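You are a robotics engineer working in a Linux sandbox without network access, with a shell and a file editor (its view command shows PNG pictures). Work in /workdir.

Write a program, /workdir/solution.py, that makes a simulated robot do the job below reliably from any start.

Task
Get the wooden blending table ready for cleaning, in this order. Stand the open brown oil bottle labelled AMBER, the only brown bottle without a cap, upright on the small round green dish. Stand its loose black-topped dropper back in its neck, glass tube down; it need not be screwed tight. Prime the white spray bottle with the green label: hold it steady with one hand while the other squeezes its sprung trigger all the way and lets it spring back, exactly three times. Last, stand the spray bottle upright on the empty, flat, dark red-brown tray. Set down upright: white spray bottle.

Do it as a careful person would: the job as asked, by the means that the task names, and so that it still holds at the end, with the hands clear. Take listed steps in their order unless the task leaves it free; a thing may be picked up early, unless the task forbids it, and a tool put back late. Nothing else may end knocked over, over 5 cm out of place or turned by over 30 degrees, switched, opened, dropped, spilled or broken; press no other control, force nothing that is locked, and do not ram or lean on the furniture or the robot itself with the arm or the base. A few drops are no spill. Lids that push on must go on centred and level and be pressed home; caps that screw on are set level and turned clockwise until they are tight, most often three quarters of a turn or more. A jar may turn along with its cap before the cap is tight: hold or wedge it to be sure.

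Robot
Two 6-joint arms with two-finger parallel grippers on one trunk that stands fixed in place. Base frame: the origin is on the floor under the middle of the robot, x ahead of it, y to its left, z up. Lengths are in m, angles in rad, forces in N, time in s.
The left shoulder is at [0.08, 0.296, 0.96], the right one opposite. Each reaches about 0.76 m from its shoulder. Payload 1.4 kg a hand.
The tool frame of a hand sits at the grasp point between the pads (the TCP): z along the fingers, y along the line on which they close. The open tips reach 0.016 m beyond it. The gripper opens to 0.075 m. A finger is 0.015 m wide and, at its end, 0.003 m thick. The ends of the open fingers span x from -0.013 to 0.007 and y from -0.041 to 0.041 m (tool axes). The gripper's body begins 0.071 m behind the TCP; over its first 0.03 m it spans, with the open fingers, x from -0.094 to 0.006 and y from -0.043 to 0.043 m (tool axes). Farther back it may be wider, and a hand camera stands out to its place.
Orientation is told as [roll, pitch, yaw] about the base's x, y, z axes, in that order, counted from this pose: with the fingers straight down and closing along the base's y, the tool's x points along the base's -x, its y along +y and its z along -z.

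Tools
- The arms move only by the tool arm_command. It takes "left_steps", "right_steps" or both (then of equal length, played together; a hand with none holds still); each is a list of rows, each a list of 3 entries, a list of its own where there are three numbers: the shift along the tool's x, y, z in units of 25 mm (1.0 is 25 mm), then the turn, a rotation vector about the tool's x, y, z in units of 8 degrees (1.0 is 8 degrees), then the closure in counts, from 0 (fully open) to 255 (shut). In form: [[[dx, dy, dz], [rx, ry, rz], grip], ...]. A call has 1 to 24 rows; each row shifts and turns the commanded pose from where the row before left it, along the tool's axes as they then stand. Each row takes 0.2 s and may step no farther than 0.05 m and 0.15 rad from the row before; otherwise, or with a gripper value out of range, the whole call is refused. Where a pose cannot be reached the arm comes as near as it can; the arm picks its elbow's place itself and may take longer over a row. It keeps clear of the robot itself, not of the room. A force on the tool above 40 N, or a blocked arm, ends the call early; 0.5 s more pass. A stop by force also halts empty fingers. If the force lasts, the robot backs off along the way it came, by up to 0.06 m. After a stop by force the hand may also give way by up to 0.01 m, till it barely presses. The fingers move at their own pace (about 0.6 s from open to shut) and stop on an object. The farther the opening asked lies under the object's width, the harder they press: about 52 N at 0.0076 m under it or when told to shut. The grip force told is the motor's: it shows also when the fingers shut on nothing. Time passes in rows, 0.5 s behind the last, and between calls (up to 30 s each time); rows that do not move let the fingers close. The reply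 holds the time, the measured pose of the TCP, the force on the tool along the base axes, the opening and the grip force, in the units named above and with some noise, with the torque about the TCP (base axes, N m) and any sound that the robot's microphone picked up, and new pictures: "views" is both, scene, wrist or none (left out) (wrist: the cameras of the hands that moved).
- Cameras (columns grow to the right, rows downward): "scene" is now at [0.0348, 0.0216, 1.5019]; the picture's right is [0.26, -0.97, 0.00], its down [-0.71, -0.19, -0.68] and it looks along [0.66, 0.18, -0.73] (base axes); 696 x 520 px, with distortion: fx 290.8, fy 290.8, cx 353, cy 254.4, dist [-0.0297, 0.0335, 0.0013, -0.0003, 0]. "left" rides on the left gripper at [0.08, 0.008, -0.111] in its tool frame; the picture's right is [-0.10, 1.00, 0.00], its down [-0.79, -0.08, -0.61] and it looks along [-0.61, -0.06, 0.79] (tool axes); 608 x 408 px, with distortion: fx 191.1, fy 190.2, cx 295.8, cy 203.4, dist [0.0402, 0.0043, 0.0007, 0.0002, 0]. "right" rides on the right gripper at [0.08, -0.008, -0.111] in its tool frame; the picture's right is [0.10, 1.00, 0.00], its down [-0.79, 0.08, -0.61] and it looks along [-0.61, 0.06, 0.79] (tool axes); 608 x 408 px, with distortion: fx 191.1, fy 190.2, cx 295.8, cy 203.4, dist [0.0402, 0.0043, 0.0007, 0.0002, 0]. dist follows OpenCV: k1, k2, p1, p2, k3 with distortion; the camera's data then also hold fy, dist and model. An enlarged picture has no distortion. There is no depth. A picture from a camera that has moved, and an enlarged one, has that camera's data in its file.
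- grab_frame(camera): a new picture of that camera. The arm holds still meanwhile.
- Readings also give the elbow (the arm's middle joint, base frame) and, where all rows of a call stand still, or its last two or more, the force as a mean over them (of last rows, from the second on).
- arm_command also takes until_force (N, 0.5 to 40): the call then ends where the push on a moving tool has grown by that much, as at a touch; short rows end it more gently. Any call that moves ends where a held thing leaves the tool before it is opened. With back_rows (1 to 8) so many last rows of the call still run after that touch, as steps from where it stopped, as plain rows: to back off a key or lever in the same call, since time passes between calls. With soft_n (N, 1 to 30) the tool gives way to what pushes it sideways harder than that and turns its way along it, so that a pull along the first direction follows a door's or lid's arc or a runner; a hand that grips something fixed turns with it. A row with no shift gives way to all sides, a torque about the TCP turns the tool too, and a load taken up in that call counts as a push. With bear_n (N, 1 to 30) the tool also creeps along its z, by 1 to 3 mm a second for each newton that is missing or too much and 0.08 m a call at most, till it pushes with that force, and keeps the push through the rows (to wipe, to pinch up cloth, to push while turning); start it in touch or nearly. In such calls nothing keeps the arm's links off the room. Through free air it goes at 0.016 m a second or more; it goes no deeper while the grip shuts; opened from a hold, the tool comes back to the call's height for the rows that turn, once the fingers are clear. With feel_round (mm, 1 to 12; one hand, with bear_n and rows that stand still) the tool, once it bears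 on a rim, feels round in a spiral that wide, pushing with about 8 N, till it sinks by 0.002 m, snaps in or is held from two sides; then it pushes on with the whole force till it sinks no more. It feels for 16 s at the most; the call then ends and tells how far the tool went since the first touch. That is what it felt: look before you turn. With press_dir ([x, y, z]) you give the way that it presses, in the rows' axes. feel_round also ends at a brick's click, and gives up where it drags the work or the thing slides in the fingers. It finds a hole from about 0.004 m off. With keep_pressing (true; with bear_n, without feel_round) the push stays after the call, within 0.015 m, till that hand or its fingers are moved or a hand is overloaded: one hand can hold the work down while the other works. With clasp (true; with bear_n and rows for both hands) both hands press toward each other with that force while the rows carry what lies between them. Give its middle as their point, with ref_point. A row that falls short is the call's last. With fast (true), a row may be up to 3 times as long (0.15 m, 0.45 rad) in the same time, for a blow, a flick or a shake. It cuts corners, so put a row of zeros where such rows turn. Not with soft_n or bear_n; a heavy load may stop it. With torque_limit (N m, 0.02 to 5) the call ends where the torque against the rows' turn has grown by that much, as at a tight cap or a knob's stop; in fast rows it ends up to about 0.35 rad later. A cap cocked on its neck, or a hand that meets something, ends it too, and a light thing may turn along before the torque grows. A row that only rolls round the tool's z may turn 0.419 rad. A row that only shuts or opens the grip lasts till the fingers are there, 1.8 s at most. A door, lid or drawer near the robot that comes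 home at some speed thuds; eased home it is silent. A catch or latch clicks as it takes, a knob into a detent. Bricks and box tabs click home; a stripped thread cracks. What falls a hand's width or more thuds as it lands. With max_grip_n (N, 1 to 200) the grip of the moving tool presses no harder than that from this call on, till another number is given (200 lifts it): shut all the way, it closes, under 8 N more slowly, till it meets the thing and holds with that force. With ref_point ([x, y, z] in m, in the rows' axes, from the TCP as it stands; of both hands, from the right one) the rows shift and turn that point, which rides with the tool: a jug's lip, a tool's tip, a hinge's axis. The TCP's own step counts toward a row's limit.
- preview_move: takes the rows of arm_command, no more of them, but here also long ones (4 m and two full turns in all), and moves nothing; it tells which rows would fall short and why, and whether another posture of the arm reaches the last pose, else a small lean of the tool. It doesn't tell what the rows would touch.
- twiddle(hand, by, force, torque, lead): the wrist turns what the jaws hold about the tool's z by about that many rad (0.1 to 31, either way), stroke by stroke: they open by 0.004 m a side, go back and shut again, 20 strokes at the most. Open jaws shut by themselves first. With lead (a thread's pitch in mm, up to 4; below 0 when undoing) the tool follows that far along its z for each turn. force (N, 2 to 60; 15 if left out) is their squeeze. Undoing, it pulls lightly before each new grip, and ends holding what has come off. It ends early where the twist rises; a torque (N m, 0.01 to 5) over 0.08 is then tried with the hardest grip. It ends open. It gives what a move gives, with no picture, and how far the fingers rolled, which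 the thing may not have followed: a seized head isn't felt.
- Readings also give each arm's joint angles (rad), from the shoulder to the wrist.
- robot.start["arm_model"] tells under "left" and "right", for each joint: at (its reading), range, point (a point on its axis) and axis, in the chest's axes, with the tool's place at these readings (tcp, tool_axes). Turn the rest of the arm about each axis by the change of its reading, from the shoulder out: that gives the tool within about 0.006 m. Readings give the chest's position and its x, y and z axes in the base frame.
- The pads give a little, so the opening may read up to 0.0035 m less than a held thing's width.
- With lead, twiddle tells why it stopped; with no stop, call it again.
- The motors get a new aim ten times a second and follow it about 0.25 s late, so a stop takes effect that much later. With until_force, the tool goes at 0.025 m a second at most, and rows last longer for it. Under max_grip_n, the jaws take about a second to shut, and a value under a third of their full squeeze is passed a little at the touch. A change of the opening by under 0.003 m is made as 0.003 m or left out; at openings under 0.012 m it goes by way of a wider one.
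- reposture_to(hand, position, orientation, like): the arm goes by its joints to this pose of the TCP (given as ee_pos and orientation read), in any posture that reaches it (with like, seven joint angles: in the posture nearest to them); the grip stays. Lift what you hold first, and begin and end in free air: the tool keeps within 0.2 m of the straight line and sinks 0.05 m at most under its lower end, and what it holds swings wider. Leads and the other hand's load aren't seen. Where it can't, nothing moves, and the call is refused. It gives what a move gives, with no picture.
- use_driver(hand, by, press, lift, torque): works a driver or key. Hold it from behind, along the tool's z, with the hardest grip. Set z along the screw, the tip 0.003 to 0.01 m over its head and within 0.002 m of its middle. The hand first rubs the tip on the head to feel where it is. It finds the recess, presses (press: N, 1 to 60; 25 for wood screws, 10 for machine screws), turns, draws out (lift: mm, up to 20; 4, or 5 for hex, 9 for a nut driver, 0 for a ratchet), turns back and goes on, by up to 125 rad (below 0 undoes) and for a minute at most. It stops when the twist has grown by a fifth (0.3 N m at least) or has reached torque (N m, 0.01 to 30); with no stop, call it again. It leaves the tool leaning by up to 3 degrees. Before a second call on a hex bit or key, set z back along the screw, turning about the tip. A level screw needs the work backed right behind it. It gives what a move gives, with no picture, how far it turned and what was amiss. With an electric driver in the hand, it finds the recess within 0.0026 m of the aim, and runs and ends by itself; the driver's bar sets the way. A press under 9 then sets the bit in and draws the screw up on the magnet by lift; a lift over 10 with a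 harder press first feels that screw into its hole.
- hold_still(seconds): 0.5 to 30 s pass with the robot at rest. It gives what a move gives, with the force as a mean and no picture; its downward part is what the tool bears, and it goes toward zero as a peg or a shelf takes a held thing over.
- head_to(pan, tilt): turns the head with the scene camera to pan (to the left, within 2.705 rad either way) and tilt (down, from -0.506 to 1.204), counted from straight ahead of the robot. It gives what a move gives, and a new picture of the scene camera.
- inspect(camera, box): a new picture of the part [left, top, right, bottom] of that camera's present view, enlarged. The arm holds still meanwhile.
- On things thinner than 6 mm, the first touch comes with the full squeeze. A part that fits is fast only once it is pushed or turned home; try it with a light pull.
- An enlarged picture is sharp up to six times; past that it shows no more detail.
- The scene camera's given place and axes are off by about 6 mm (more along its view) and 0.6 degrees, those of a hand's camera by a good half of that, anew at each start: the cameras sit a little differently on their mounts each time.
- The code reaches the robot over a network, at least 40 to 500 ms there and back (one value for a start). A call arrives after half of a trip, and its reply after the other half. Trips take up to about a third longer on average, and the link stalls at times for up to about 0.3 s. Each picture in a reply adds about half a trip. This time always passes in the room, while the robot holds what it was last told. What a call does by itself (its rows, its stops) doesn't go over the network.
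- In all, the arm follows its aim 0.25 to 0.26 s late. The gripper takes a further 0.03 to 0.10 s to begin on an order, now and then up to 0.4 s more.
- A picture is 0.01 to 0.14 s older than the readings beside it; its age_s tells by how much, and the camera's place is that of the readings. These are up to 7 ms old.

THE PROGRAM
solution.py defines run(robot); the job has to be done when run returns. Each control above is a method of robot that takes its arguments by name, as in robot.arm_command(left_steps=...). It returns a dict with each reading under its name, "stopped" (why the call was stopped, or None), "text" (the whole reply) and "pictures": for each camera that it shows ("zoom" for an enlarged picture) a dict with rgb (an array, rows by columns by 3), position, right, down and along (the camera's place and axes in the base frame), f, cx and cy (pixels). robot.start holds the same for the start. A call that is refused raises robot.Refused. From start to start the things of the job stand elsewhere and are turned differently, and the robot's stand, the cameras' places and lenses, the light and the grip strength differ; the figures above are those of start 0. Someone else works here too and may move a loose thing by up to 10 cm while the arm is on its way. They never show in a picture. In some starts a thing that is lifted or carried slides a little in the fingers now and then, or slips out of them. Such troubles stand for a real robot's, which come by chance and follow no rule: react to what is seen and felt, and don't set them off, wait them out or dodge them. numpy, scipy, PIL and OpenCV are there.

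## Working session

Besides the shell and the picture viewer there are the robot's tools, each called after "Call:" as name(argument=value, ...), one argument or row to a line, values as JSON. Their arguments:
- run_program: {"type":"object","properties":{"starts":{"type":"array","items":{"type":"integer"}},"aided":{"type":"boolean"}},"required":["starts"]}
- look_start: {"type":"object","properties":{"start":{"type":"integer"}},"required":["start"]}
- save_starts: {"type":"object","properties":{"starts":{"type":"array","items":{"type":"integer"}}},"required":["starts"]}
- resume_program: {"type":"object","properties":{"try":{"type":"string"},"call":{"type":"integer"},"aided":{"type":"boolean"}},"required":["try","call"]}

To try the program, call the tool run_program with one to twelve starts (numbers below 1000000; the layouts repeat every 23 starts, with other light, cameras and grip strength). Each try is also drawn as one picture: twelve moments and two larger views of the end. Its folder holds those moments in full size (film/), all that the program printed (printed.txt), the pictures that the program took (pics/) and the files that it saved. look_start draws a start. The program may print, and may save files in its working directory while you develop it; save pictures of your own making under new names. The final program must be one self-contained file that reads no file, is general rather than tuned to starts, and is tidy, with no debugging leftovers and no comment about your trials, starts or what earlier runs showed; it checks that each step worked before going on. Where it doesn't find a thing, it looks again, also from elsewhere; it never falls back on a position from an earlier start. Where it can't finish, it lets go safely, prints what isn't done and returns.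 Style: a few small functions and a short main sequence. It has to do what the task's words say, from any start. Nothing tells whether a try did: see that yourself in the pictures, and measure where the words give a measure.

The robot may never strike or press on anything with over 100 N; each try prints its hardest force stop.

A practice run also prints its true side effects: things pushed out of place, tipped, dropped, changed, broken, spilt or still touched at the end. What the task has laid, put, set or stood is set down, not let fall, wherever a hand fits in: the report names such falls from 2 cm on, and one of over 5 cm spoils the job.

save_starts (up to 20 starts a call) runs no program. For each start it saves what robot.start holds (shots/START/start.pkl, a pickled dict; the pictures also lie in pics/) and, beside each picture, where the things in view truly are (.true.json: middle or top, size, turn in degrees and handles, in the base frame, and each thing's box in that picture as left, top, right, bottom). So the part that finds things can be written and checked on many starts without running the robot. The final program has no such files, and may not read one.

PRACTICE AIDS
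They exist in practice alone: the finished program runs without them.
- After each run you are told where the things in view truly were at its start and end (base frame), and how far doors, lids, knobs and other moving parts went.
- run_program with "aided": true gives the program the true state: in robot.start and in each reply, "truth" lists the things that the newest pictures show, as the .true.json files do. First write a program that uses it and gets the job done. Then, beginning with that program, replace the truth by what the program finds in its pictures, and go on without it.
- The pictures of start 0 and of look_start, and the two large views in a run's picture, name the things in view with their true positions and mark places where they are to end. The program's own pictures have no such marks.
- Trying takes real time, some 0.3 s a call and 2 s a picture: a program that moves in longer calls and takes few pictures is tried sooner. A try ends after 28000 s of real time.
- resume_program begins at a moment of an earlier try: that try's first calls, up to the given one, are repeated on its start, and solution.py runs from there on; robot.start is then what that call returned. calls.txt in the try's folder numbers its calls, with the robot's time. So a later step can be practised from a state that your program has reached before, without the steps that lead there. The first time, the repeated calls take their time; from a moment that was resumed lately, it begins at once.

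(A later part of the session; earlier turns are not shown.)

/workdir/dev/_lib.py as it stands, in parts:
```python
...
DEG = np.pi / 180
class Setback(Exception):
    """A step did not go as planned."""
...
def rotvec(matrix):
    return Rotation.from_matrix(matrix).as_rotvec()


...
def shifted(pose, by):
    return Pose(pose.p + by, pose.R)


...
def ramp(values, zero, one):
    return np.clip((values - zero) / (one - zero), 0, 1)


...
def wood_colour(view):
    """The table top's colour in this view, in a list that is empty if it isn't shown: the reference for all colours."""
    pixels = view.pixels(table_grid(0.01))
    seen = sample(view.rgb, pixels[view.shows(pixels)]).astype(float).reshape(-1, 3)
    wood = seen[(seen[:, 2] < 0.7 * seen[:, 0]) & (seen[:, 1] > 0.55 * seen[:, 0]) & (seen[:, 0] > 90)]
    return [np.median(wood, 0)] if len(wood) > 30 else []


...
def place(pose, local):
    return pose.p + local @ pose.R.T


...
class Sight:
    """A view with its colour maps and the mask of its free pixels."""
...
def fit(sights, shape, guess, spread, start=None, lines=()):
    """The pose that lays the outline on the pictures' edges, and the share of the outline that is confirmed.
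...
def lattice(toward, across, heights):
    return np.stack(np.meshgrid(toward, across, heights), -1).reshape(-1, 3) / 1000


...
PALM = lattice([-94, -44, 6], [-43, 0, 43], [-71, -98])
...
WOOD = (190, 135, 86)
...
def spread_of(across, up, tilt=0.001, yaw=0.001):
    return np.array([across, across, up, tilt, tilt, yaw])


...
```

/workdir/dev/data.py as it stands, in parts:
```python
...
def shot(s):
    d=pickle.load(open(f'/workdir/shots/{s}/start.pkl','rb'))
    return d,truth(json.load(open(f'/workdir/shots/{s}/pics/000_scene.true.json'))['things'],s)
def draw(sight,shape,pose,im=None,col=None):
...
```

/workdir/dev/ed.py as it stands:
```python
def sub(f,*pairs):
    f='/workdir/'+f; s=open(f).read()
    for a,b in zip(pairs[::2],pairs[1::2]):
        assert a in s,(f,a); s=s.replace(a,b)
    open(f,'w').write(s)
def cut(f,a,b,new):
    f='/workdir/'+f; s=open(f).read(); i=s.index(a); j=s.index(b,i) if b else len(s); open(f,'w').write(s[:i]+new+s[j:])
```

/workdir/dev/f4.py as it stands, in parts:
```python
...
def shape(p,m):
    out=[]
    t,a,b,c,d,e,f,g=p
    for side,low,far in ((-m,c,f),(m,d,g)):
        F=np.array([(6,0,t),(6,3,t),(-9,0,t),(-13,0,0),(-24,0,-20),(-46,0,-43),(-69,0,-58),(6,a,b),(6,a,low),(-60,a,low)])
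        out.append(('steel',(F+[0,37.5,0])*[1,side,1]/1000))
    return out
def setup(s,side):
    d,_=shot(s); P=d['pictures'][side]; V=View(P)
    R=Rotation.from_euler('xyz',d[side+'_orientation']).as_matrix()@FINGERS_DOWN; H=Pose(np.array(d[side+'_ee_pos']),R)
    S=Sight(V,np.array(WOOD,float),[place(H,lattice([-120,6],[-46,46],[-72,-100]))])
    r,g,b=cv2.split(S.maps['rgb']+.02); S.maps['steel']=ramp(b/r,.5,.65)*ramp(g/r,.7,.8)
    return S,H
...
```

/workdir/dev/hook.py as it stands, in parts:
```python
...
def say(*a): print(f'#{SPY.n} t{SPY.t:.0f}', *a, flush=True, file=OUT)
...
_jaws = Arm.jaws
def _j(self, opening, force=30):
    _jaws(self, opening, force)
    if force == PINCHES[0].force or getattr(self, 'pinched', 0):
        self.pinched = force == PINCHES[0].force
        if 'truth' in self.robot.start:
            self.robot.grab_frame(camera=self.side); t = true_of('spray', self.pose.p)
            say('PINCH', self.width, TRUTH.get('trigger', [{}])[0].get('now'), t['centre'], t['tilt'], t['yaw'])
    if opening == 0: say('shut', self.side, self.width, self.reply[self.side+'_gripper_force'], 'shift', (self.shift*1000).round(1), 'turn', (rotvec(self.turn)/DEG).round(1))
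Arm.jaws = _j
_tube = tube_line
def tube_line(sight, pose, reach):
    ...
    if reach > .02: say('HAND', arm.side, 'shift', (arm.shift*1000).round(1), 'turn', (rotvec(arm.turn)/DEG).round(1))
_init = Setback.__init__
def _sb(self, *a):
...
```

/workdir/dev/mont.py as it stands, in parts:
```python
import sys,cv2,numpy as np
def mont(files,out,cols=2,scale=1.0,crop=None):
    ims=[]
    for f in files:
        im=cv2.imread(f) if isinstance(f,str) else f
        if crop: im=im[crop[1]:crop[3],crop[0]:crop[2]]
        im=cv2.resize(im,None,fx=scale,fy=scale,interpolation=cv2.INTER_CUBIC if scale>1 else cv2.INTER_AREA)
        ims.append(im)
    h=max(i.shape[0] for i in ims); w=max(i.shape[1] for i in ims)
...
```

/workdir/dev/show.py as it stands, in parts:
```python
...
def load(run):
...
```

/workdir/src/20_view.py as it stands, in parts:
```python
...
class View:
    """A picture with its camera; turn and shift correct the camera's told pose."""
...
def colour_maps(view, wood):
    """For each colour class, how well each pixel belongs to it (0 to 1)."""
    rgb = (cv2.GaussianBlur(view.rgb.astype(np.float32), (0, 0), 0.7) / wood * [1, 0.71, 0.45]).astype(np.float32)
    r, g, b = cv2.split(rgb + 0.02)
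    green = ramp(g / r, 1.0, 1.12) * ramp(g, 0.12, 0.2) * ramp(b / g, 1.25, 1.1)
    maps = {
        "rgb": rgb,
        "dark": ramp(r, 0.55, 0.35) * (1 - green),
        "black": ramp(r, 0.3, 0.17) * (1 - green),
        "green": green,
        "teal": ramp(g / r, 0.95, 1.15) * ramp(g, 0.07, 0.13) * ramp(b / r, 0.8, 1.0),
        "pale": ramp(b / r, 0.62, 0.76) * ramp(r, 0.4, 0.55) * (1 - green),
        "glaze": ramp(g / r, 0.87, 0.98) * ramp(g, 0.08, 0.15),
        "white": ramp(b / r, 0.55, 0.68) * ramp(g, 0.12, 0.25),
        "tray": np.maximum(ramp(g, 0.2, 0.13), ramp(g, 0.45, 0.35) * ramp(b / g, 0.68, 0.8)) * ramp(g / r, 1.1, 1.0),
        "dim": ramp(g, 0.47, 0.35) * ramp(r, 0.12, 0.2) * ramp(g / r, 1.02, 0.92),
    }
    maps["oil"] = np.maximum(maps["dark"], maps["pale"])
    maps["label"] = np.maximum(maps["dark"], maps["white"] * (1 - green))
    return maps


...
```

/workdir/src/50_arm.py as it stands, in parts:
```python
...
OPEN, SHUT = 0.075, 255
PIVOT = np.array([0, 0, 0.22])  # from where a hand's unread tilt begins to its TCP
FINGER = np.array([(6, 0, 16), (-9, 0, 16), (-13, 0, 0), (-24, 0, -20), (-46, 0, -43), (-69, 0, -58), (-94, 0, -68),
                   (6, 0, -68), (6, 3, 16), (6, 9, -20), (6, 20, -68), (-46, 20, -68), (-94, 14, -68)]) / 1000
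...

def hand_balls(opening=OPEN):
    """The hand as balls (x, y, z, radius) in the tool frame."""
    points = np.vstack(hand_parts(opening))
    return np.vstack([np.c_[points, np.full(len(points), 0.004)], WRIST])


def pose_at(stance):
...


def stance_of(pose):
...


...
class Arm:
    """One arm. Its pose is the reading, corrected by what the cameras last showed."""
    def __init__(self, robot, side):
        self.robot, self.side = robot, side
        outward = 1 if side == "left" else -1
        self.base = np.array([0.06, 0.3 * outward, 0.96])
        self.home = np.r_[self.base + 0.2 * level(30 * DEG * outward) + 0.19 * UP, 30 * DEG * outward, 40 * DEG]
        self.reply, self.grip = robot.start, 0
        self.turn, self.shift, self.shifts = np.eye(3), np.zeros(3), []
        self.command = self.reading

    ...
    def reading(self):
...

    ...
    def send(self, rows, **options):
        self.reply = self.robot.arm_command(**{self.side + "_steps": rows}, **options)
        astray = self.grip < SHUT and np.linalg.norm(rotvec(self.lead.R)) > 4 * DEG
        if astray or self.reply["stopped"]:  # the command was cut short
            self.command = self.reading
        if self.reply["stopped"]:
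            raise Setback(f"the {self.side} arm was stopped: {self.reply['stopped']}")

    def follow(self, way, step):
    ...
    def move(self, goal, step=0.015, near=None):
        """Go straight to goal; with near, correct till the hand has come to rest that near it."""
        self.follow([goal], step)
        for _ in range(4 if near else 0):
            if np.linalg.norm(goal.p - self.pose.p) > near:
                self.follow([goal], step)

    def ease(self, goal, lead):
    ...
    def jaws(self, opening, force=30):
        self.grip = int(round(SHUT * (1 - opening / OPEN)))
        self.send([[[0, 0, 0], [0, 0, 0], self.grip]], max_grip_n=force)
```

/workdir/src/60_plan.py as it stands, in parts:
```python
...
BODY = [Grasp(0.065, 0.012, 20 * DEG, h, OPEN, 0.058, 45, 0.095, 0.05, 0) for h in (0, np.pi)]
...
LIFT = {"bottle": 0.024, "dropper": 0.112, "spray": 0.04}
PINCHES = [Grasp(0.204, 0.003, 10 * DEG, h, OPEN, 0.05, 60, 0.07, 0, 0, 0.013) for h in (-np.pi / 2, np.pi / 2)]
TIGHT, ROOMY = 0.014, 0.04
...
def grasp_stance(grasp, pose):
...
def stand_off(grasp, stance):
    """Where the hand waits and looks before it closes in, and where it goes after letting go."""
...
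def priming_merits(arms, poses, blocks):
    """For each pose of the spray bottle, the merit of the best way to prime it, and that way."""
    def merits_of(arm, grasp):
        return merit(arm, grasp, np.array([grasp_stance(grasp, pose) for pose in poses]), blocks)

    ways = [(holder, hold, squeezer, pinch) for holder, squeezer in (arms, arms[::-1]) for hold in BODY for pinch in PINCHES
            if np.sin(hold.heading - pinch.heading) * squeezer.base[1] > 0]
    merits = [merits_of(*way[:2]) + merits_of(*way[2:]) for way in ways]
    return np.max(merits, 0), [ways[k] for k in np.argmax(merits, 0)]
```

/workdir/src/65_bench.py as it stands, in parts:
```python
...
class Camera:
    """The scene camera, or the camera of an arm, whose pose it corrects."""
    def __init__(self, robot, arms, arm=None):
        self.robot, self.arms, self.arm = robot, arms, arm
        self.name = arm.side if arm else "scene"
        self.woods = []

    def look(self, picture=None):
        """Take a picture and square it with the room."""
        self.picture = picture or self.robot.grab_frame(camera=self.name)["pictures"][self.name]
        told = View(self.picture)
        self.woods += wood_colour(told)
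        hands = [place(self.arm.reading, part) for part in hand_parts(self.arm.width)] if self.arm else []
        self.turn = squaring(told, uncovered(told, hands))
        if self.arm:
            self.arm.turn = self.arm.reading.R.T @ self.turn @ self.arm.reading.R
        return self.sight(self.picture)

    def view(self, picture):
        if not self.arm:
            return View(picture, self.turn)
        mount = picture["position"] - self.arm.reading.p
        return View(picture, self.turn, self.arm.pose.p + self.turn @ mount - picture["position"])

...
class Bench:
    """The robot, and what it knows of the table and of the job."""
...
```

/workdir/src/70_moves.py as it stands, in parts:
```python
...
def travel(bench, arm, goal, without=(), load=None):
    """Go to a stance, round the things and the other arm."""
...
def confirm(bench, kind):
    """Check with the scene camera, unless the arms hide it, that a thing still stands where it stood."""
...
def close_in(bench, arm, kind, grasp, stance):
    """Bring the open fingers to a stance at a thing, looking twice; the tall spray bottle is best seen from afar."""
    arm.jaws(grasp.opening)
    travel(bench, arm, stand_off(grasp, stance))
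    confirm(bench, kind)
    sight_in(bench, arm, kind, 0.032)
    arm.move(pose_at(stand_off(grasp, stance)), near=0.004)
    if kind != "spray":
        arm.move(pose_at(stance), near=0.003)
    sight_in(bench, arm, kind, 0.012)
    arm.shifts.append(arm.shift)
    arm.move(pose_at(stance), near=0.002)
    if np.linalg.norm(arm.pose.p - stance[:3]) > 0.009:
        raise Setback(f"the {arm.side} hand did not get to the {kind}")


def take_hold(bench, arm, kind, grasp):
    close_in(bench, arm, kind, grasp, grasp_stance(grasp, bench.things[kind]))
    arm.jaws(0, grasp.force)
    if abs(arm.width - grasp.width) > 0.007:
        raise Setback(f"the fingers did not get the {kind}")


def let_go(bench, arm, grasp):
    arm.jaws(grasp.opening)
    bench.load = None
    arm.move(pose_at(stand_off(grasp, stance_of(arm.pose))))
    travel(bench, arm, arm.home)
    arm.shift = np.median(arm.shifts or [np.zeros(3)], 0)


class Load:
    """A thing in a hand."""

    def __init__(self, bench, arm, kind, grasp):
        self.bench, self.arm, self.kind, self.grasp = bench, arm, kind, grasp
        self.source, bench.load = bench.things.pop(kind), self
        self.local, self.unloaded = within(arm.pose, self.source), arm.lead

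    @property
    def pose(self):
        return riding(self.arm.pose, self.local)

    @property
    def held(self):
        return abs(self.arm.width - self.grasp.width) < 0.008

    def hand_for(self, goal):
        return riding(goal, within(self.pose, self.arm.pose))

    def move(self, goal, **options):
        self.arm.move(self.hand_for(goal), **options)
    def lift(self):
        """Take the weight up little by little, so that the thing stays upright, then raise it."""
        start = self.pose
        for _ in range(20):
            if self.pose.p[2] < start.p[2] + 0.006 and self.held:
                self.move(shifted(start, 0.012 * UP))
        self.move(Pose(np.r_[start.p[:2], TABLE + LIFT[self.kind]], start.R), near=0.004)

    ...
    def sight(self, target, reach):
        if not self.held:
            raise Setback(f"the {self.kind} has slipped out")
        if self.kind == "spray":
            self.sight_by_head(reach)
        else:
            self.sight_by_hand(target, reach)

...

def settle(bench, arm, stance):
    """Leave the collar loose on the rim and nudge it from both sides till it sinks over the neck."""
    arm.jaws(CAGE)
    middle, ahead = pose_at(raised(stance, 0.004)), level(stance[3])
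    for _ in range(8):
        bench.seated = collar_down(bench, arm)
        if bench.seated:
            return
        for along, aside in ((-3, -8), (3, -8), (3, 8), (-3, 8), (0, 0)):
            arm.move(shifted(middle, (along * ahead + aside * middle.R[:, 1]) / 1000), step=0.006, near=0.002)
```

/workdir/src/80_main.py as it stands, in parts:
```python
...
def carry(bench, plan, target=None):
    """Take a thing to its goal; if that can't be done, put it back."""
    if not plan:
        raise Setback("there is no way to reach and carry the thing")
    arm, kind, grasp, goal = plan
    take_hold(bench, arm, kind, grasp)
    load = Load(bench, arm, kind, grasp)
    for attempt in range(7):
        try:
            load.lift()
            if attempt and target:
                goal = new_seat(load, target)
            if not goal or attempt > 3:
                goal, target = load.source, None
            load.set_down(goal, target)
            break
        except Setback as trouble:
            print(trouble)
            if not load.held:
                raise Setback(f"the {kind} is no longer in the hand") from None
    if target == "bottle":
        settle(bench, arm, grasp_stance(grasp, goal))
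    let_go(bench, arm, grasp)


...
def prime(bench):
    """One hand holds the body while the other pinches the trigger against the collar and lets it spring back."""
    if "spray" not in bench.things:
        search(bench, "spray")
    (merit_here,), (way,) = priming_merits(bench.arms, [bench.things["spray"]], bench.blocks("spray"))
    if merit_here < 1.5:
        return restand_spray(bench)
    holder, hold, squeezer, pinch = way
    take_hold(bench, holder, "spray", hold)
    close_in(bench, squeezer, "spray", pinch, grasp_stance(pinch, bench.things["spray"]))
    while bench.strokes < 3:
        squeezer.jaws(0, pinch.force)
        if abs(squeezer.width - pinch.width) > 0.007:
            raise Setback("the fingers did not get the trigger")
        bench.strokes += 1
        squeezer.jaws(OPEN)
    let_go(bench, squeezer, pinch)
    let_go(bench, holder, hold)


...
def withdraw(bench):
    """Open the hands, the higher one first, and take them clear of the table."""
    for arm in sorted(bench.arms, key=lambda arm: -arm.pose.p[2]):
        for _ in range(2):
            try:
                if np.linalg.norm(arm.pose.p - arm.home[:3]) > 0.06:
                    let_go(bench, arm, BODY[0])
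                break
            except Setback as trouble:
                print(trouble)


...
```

View /workdir/view/a.png

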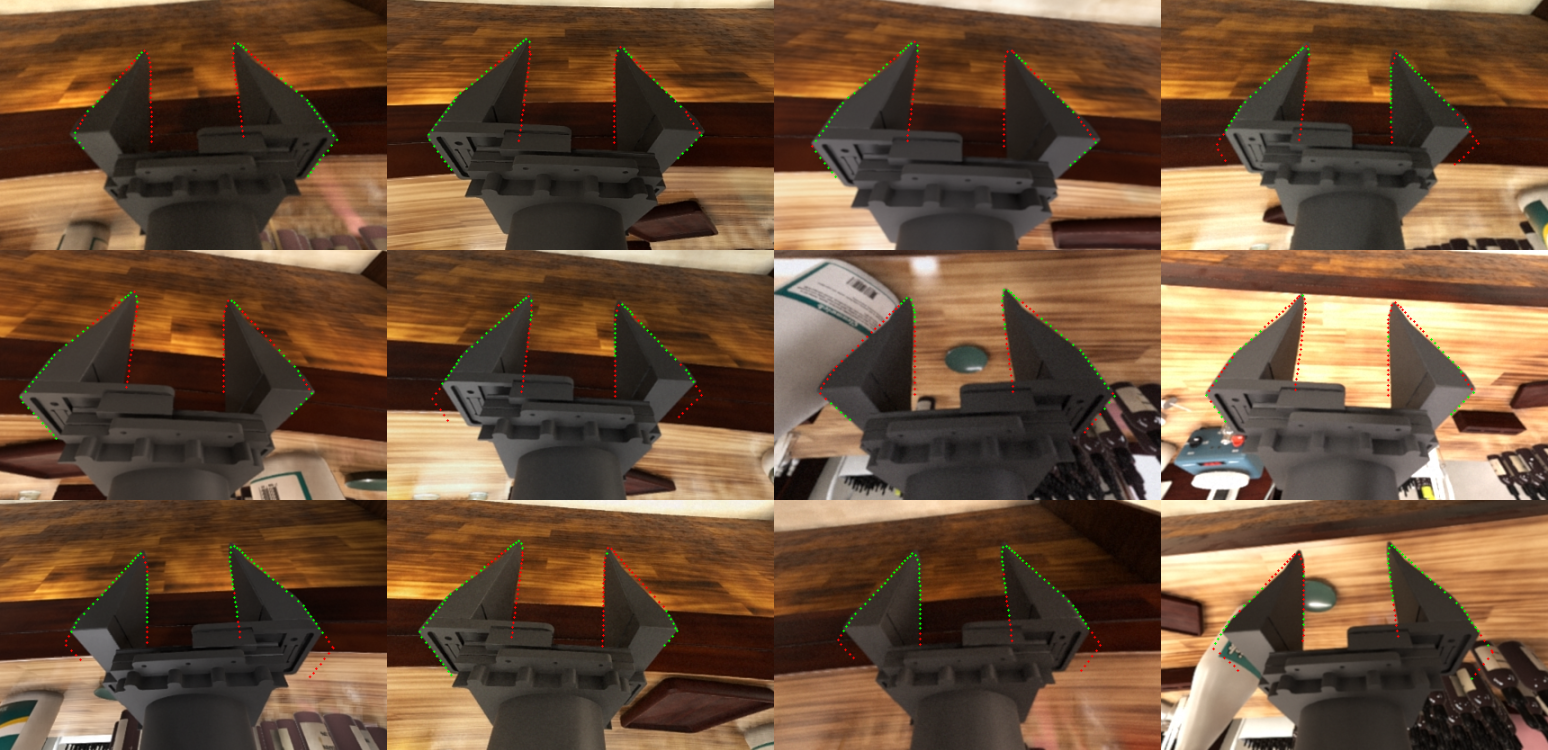

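```bash
cd /workdir/dev && cat > f6.py <<'E'
from data import *
for s in range(23):
    d,T=shot(s)
    print(s,np.array(d['left_ee_pos']),np.array(d['left_orientation']).round(2),np.array(d['right_ee_pos']),np.array(d['right_orientation']).round(2),'spray',T['spray'][0][:2],round(T['spray'][1]/DEG)%360)
E
python f6.py
cat > f5.py <<'E'
from f4 import *
def shape2(m):
    out=[]
    for side,low in ((-m,-62),(m,-70)):
        F=np.array([(6,0,16),(6,3,16),(-9,0,16),(-15,0,0),(-22,0,-10),(6,7.5,-10),(6,0,-10)])
        G=np.array([(-22,0,-10),(6,7.5,-10),(6,0,-10),(-56,0,-43),(-80,0,-58),(6,23.5,-48),(6,23.5,low),(-60,23.5,low)])
        out+=[('steel',(f+[0,37.5,0])*[1,side,1]/1000) for f in (F,G)]
    return out
p=[16,23.5,-48,-62,-70,0,0,0]; D=[];Q=[];X=[]; ims=[]
for s in range(23):
    d,_=shot(s)
    for side,m in (('left',1),('right',-1)):
        S,H=setup(s,side); sh=shape(p,m)
        pose,q=fit([S],sh,H,spread_of(.006,.006)); pose,q=fit([S],sh,H,spread_of(.006,.006),pose)
        x=(H.p-pose.p)@H.R*1000*[1,m,1]
        wood=(wood_colour(S.view) or [WOOD])[0]
        S=Sight(S.view,np.array(wood,float),[place(H,PALM)])
        r,g,b=cv2.split(S.maps['rgb']+.02); S.maps['steel']=ramp(b/r,.5,.65)
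        sh=shape2(m)
        pose,q2=fit([S],sh,H,spread_of(.006,.006)); pose,q2=fit([S],sh,H,spread_of(.006,.006),pose)
        x2=(H.p-pose.p)@H.R*1000*[1,m,1]; D.append(x2-x); X.append(x2)
        print(s,side,x2.round(1),(x2-x).round(1),round(q,2),round(q2,2),end=' | ' if m>0 else '\n')
        if np.abs(x2-x).max()>1.6 or q2<.5 or s in(4,11): ims.append(draw(S,sh,pose)[130:,90:520])
print(np.mean(D,0),np.std(D,0),np.mean(X,0))
mont(ims[:12],'/workdir/view/a.png',4,.9)
E
python f5.py
```

```text
0 [0.299 0.243 0.884] [-0.01 -0.   -0.  ] [ 0.299 -0.247  0.884] [-0.01 -0.   -0.  ] spray [0.501 0.116] 15
1 [0.306 0.3   0.885] [ 0.01 -0.   -0.01] [ 0.299 -0.245  0.885] [-0. -0.  0.] spray [0.588 0.124] 172
2 [0.302 0.3   0.89 ] [-0.01  0.01  0.  ] [ 0.3   -0.246  0.884] [-0.   -0.01  0.  ] spray [0.465 0.011] 169
3 [0.305 0.301 1.033] [ 0. -0.  0.] [ 0.237 -0.463  1.034] [-0.01  0.   -0.  ] spray [0.409 0.195] 316
4 [0.3   0.246 0.885] [ 0.   -0.01  0.  ] [ 0.3   -0.246  0.884] [-0. -0.  0.] spray [0.583 0.142] 187
5 [0.307 0.3   0.885] [ 0.   -0.   -0.01] [ 0.299 -0.245  0.884] [-0. -0.  0.] spray [0.488 0.178] 356
6 [0.306 0.298 0.885] [-0.   -0.   -0.01] [ 0.299 -0.244  0.884] [0.01 0.   0.  ] spray [0.464 0.016] 215
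7 [0.306 0.3   0.885] [ 0.   -0.   -0.01] [ 0.3   -0.246  0.884] [-0. -0.  0.] spray [0.462 0.143] 46
8 [0.305 0.298 0.884] [-0.01  0.   -0.01] [ 0.299 -0.244  0.884] [-0.   -0.    0.01] spray [ 0.482 -0.095] 348
9 [0.308 0.3   1.033] [-0.   -0.02 -0.01] [ 0.237 -0.463  1.035] [-0.01  0.   -0.  ] spray [0.466 0.123] 212
10 [0.292 0.379 0.884] [ 0.01 -0.   -0.  ] [ 0.299 -0.245  0.884] [0. 0. 0.] spray [0.433 0.012] 215
11 [0.303 0.299 0.888] [-0.    0.01 -0.01] [ 0.292 -0.378  0.884] [-0.01  0.    0.01] spray [0.562 0.023] 283
12 [0.306 0.299 0.888] [-0.01 -0.   -0.  ] [ 0.307 -0.243  0.888] [ 0.01 -0.04 -0.  ] spray [ 0.483 -0.069] 75
13 [0.292 0.378 1.033] [ 0.01 -0.   -0.01] [ 0.237 -0.463  1.035] [-0.01 -0.   -0.  ] spray [0.33  0.244] 224
14 [0.303 0.3   0.89 ] [-0.01  0.01  0.  ] [ 0.301 -0.246  0.884] [-0.   -0.01  0.  ] spray [0.522 0.052] 117
15 [0.306 0.298 0.884] [-0.01  0.   -0.01] [ 0.299 -0.244  0.884] [0.01 0.   0.  ] spray [0.467 0.032] 10
16 [0.305 0.303 0.886] [0.01 0.   0.  ] [ 0.293 -0.378  0.885] [-0.01 -0.    0.01] spray [ 0.544 -0.059] 13
17 [0.309 0.3   0.887] [ 0.   -0.02 -0.01] [ 0.299 -0.244  0.884] [ 0.01 -0.    0.  ] spray [ 0.559 -0.191] 257
18 [0.306 0.303 1.033] [ 0.01 -0.01  0.  ] [ 0.237 -0.461  1.034] [ 0.  0. -0.] spray [0.502 0.099] 11
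19 [0.306 0.3   0.887] [-0.01 -0.    0.  ] [ 0.304 -0.246  0.887] [-0.   -0.02 -0.  ] spray [ 0.438 -0.004] 329
20 [0.306 0.302 1.033] [ 0.01 -0.   -0.  ] [ 0.237 -0.463  1.034] [-0.01  0.   -0.  ] spray [ 0.542 -0.069] 246
21 [0.306 0.3   1.033] [ 0.01 -0.01 -0.01] [ 0.237 -0.463  1.034] [-0.01  0.   -0.  ] spray [0.548 0.181] 340
22 [0.299 0.247 0.884] [ 0.01 -0.    0.  ] [ 0.299 -0.246  0.884] [-0.  0.  0.] spray [ 0.557 -0.021] 9
0 left [ 3.  -0.2 -2.1] [-0.7  0.  -0.3] 0.85 0.83 | 0 right [ 2.7  1.6 -1.7] [-1.1  0.3 -0.1] 0.76 0.78
1 left [ 1.6 -3.9 -0.5] [-1.4  0.4 -0. ] 0.57 0.51 | 1 right [-2.   1.4  0.2] [-0.8  0.1 -0.1] 0.78 0.62
2 left [ 1.3  2.8 -2.3] [-0.4  0.  -0.1] 0.64 0.72 | 2 right [ 0.6  2.  -2.6] [-0.8  0.1 -0.2] 0.86 0.72
3 left [1.2 1.4 2. ] [-0.4 -0.1 -0.3] 0.74 0.7 | 3 right [ 1.6 -4.2  0.9] [-0.9  0.  -0.4] 0.67 0.79
4 left [ 8.6  5.  -3.9] [-0.8  0.2 -0.5] 0.83 0.84 | 4 right [-2.3  2.6  4.1] [-0.8  0.1 -0.1] 0.86 0.73
5 left [-2.6 -0.9  4.4] [-0.7  0.3 -0.1] 0.8 0.86 | 5 right [-2.1 -0.1  4.1] [-0.8  0.1 -0.1] 0.86 0.85
6 left [-1.   0.3 -1.1] [-0.6  0.1 -0.2] 0.83 0.65 | 6 right [ 4.3  5.2 -5. ] [-0.7  0.1 -0.4] 0.83 0.69
7 left [-1.9  2.2  4.3] [-1.3  0.1 -0.2] 0.82 0.69 | 7 right [-1.3 -5.4 -0.1] [-0.6 -0.1 -0.1] 0.73 0.66
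8 left [-1.3  0.1 -0.5] [-0.7  0.1 -0.2] 0.91 0.77 | 8 right [-2.2 -3.4  5.4] [-0.8  0.2 -0. ] 0.79 0.76
9 left [-5.8 -0.3  1.9] [-0.4 -0.3 -0.4] 0.53 0.57 | 9 right [ 0.   1.2 -1.2] [-0.9 -0.1 -0.2] 0.66 0.71
10 left [-0.4  0.9 -1.8] [-0.6  0.  -0.1] 0.84 0.84 | 10 right [ 3.3  2.9 -3. ] [-0.8  0.1 -0.3] 0.86 0.81
11 left [ 2.7 -0.1 -8.9] [-0.8  0.5 -1.1] 0.73 0.73 | 11 right [ 2.9 -1.2  1. ] [-0.5 -0.1 -0.2] 0.82 0.77
12 left [-0.6  0.4  2.2] [-0.8  0.  -0.2] 0.77 0.74 | 12 right [0.1 2.4 3.1] [-0.9  0.3 -0.3] 0.93 0.91
13 left [-5.3  2.2  5.6] [-0.4 -0.1 -0.1] 0.55 0.58 | 13 right [1.4 1.2 1.3] [-0.7 -0.1  0.1] 0.3 0.5
14 left [ 3.7 -0.5 -4.1] [-0.7  0.1 -0.4] 0.84 0.82 | 14 right [-4.7 -0.1  4.2] [-0.7  0.1 -0.2] 0.83 0.72
15 left [1.2 5.9 0.4] [-1.  -0.3 -0.1] 0.71 0.75 | 15 right [-1.9  3.1  1.9] [-0.8  0.1 -0.1] 0.86 0.73
16 left [-7.8 -1.5  3.3] [-0.5  0.  -0.2] 0.8 0.73 | 16 right [ 2.  -7.2 -3.7] [-0.6  0.  -0.2] 0.75 0.62
17 left [ 4.2  0.4 -5.5] [-0.5 -0.  -0.3] 0.67 0.88 | 17 right [-3.   2.6  1.6] [-0.8  0.2 -0.1] 0.84 0.8
18 left [ 2.5  2.3 -1.6] [ 0.6 -0.2 -6.1] 0.5 0.59 | 18 right [ 1.4  0.1 -0.5] [-0.7 -0.1 -0.1] 0.46 0.55
19 left [-2.1  0.7 -1.6] [-0.6  0.1 -0.1] 0.69 0.72 | 19 right [ 0.7  0.1 -1.8] [-0.5 -0.2 -0.3] 0.85 0.88
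20 left [-1.5 -2.2  0.4] [-0.5 -0.3 -0.3] 0.75 0.77 | 20 right [0.9 1.1 1.1] [-0.9  0.  -0.2] 0.69 0.77
21 left [-2.1  3.   3.7] [-1.   0.2 -0.2] 0.5 0.7 | 21 right [-0.4  0.1  3.1] [-0.5 -0.1 -0.2] 0.56 0.68
22 left [-3.8 -0.1  4.2] [-0.2  0.  -0. ] 0.54 0.72 | 22 right [ 3.  -0.9 -3.2] [-0.9  0.2 -0.2] 0.84 0.8
[-0.699  0.05  -0.336] [0.291 0.171 0.875] [-0.02   0.504  0.178]
```

View /workdir/view/a.png

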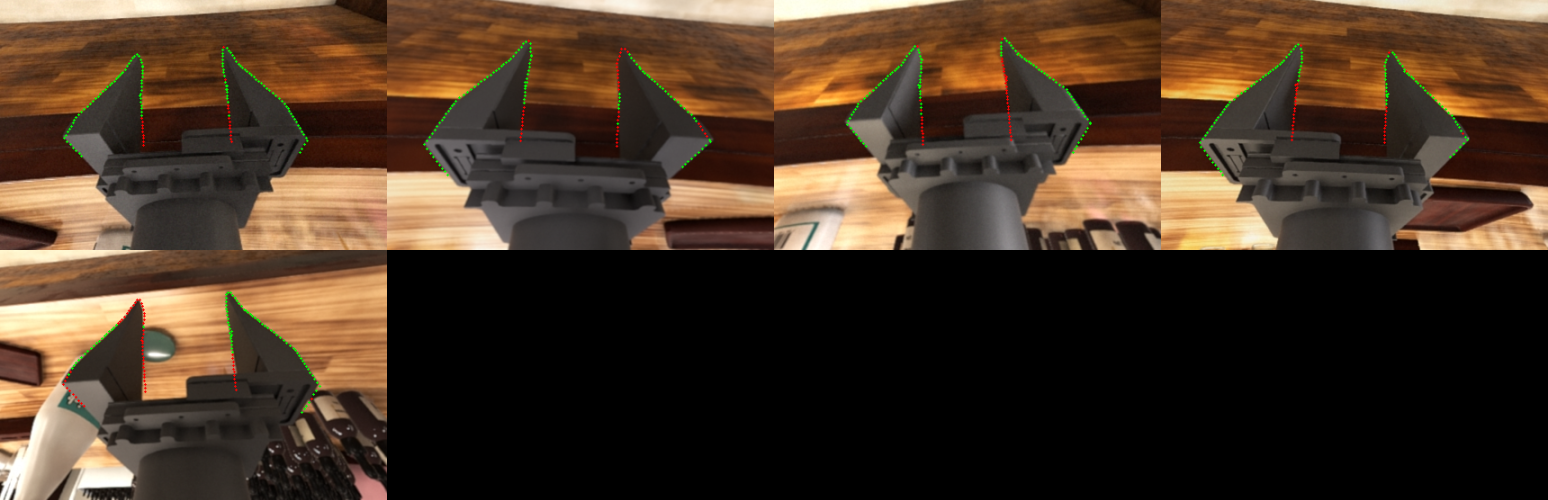

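```bash
cd /workdir/dev && cat > e.py <<'E'
from ed import *
sub('src/20_view.py','''        "tray": np.maximum''','''        "steel": ramp(b / r, 0.5, 0.65),
        "tray": np.maximum''')
cut('src/50_arm.py','FINGER = np.array','def hand_balls','''FINGER_TIP = np.array([(6, 0, 16), (6, 3, 16), (-9, 0, 16), (-15, 0, 0), (-22, 0, -10), (6, 0, -10), (6, 7.5, -10)]) / 1000
FINGER_ROOT = np.array([(-22, 0, -10), (6, 7.5, -10), (6, 0, -10), (-56, 0, -43), (-80, 0, -58), (6, 23.5, -48),
                        (6, 23.5, -70), (-60, 23.5, -70)]) / 1000
PALM = lattice([-94, -44, 6], [-43, 0, 43], [-71, -98])
WRIST = np.array([(-44, 0, -115, 30), (-44, 0, -160, 38), (-105, 0, -166, 38), (82, 0, -119, 17), (45, 0, -120, 8),
                  (12, 0, -121, 8)]) / 1000


def finger_parts(opening, outward=1):
    """The convex parts of both fingers; the root of the inner one is shorter."""
    parts = [(FINGER_TIP, 1), (FINGER_ROOT, 1), (FINGER_TIP, -1), (np.maximum(FINGER_ROOT, [-1, -1, -0.062]), -1)]
    return [(part + [0, opening / 2, 0]) * [1, side * outward, 1] for part, side in parts]


def hand_parts(opening):
    return finger_parts(opening) + [PALM]


''')
sub('src/50_arm.py','''    points = np.vstack(hand_parts(opening))
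''','''    points = np.unique(np.vstack(hand_parts(opening)), axis=0)
''',
'''        self.reply, self.grip = robot.start, 0
''','''        self.reply, self.grip, self.grasp, self.holding = robot.start, 0, None, 0.0
''',
'''        if self.reply["stopped"]:
            raise''','''        if self.width < self.holding - 0.004 or "left the tool" in (self.reply["stopped"] or ""):
            self.holding = 0.0
            raise Setback(f"the {self.side} hand has lost its hold")
        if self.reply["stopped"]:
            raise''',
'''        """Go straight to goal; with near, correct till the hand has come to rest that near it."""
        self.follow([goal], step)
        for _ in range(4 if near else 0):
            if np.linalg.norm(goal.p - self.pose.p) > near:
                self.follow([goal], step)
''','''        """Go straight to goal; with near, correct till the hand rests that near it or something is in its way."""
        self.follow([goal], step)
        for _ in range(4 if near else 0):
            miss = goal.p - self.pose.p
            if np.linalg.norm(miss) < near:
                return
            self.follow([goal], step)
            if np.linalg.norm(miss) > 0.008 and np.linalg.norm(goal.p - self.pose.p) > 0.75 * np.linalg.norm(miss):
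                return self.follow([shifted(self.pose, -miss)], step)
''',
'''        self.grip = int(round(SHUT * (1 - opening / OPEN)))
        self.send([[[0, 0, 0], [0, 0, 0], self.grip]], max_grip_n=force)
''','''        """Open or shut the fingers, and tell whether something clicked."""
        self.grip, self.holding = int(round(SHUT * (1 - opening / OPEN))), 0.0
        self.send([[[0, 0, 0], [0, 0, 0], self.grip]], max_grip_n=force)
        return "click" in (self.reply.get("heard") or "")
''')
sub('src/60_plan.py','''PINCHES = [''','''HOLDS = [BODY[0]._replace(short=0.015), BODY[1]._replace(short=0.024, cost=0.2)]  # the second keeps clear of the trigger
PINCHES = [''',
'for hold in BODY for','for hold in HOLDS for',
'for pose in poses]), blocks)\n\n    ways','for pose in poses]), blocks) - grasp.cost\n\n    ways')
sub('src/65_bench.py','''        self.woods = []

''','''        self.woods, self.offset = [], np.zeros(3)
        if arm:
            self.find_mount(View(robot.start["pictures"][self.name]))

    def find_mount(self, view):
        """Measure by the open fingers in its picture how far the camera sits from its told place."""
        hand = seen = self.arm.reading
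        sight = Sight(view, np.array((wood_colour(view) or [WOOD])[0]), [place(hand, PALM)])
        fingers = [("steel", part) for part in finger_parts(self.arm.width, np.sign(self.arm.base[1]))]
        for _ in range(2):
            seen, quality = fit([sight], fingers, hand, spread_of(0.006, 0.006), seen)
        if quality > 0.35:
            self.offset = (hand.p - seen.p) @ hand.R

''',
'''        mount = picture["position"] - self.arm.reading.p
''','''        mount = picture["position"] - place(self.arm.reading, -self.offset)
''',
'''        hands = [place(self.arm.reading, part) for''','''        hands = [place(self.arm.reading, part - self.offset) for''')
sub('src/70_moves.py','''    travel(bench, arm, stand_off(grasp, stance))
    confirm(bench, kind)
''','''    travel(bench, arm, stand_off(grasp, stance))
    arm.grasp = grasp
    confirm(bench, kind)
''',
'''        raise Setback(f"the fingers did not get the {kind}")

''','''        raise Setback(f"the fingers did not get the {kind}")
    arm.holding = arm.width

''',
'''def let_go(bench, arm, grasp):
    arm.jaws(grasp.opening)
    bench.load = None
    arm.move(pose_at(stand_off(grasp, stance_of(arm.pose))))
    travel(bench, arm, arm.home)
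''','''def let_go(bench, arm):
    """Open the fingers, draw back the way they came, and go home."""
    if arm.grasp:
        arm.jaws(arm.grasp.opening)
        arm.move(pose_at(stand_off(arm.grasp, stance_of(arm.pose))))
    arm.grasp = bench.load = None
    travel(bench, arm, arm.home)
''',
'''    @property
    def held(self):
        return abs(self.arm.width - self.grasp.width) < 0.008

''','',
'''        for _ in range(20):
            if self.pose.p[2] < start.p[2] + 0.006 and self.held:''','''        for _ in range(15):
            if self.pose.p[2] < start.p[2] + 0.006:''',
'''        if not self.held:
            raise Setback(f"the {self.kind} has slipped out")
''','')
sub('src/80_main.py','''            print(trouble)
            if not load.held:
                raise Setback(f"the {kind} is no longer in the hand") from None
''','''            if not arm.holding:
                raise
            print(trouble)
''',
'''        settle(bench, arm, grasp_stance(grasp, goal))
    let_go(bench, arm, grasp)''','''        settle(bench, arm, grasp_stance(grasp, goal))
    let_go(bench, arm)''',
'''    settle(bench, arm, stance)
    let_go(bench, arm, grasp)''','''    settle(bench, arm, stance)
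    let_go(bench, arm)''',
'''        squeezer.jaws(0, pinch.force)
        if abs(squeezer.width - pinch.width) > 0.007:
            raise Setback("the fingers did not get the trigger")
        bench.strokes += 1
        squeezer.jaws(OPEN)
    let_go(bench, squeezer, pinch)
    let_go(bench, holder, hold)''','''        full = squeezer.jaws(0, pinch.force) or abs(squeezer.width - pinch.width) < 0.002
        if not (squeezer.jaws(OPEN) or full):
            raise Setback("the trigger did not go all the way")
        bench.strokes += 1
    let_go(bench, squeezer)
    let_go(bench, holder)''',
'''                if np.linalg.norm(arm.pose.p - arm.home[:3]) > 0.06:
                    let_go(bench, arm, BODY[0])''','''                if arm.grasp or np.linalg.norm(arm.pose.p - arm.home[:3]) > 0.06:
                    let_go(bench, arm)''',
'if merit_here < 1.5','if merit_here < 1.3')
sub('src/60_plan.py','OPEN, 0.05, 60, 0.07','OPEN, 0.0505, 60, 0.07')
sub('dev/hook.py','''    _jaws(self, opening, force)
''','''    heard = _jaws(self, opening, force)
''','''(rotvec(self.turn)/DEG).round(1))
Arm.jaws''','''(rotvec(self.turn)/DEG).round(1))
    return heard
Arm.jaws''',
'''_init = Setback''','''_fm = Camera.find_mount
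def _m(self, view):
    _DEPTH[0] += 1; _fm(self, view); _DEPTH[0] -= 1; say('MOUNT', self.name, (self.offset*1000).round(1))
Camera.find_mount = _m
_init = Setback''')
E
python e.py && cd .. && dev/build.sh dev/hook.py
cd dev && cat > f7.py <<'E'
from data import *
class R: pass
for s in (4,11,16,18):
    r=R(); r.start,_=shot(s); b=Bench(r); print(s,[(c.offset*1000).round(1) for c in b.cameras.values()])
print(len(hand_balls()))
E
python f7.py; grep -n "left the\|no longer" -r /workdir/runs/021_start8/log.txt | head -3
```

```text
1465 solution.py
4 [array([ 8.6,  5. , -3.9]), array([-2.3, -2.6,  4.1])]
11 [array([ 2.7, -0.1, -8.9]), array([2.9, 1.2, 1. ])]
16 [array([-7.7, -1.5,  3.3]), array([ 2.1,  7.2, -3.7])]
18 [array([ 2.5,  2.3, -1.6]), array([ 1.4, -0.1, -0.5])]
48
13:#32 t40 TEXT None stopped in row 2 (left hand): the held thing left the tool; the commanded pose is now the measured one
14:#32 t40 SETBACK the left arm was stopped: stopped in row 2 (left hand): the held thing left the tool; the commanded pose is now the measured one
```

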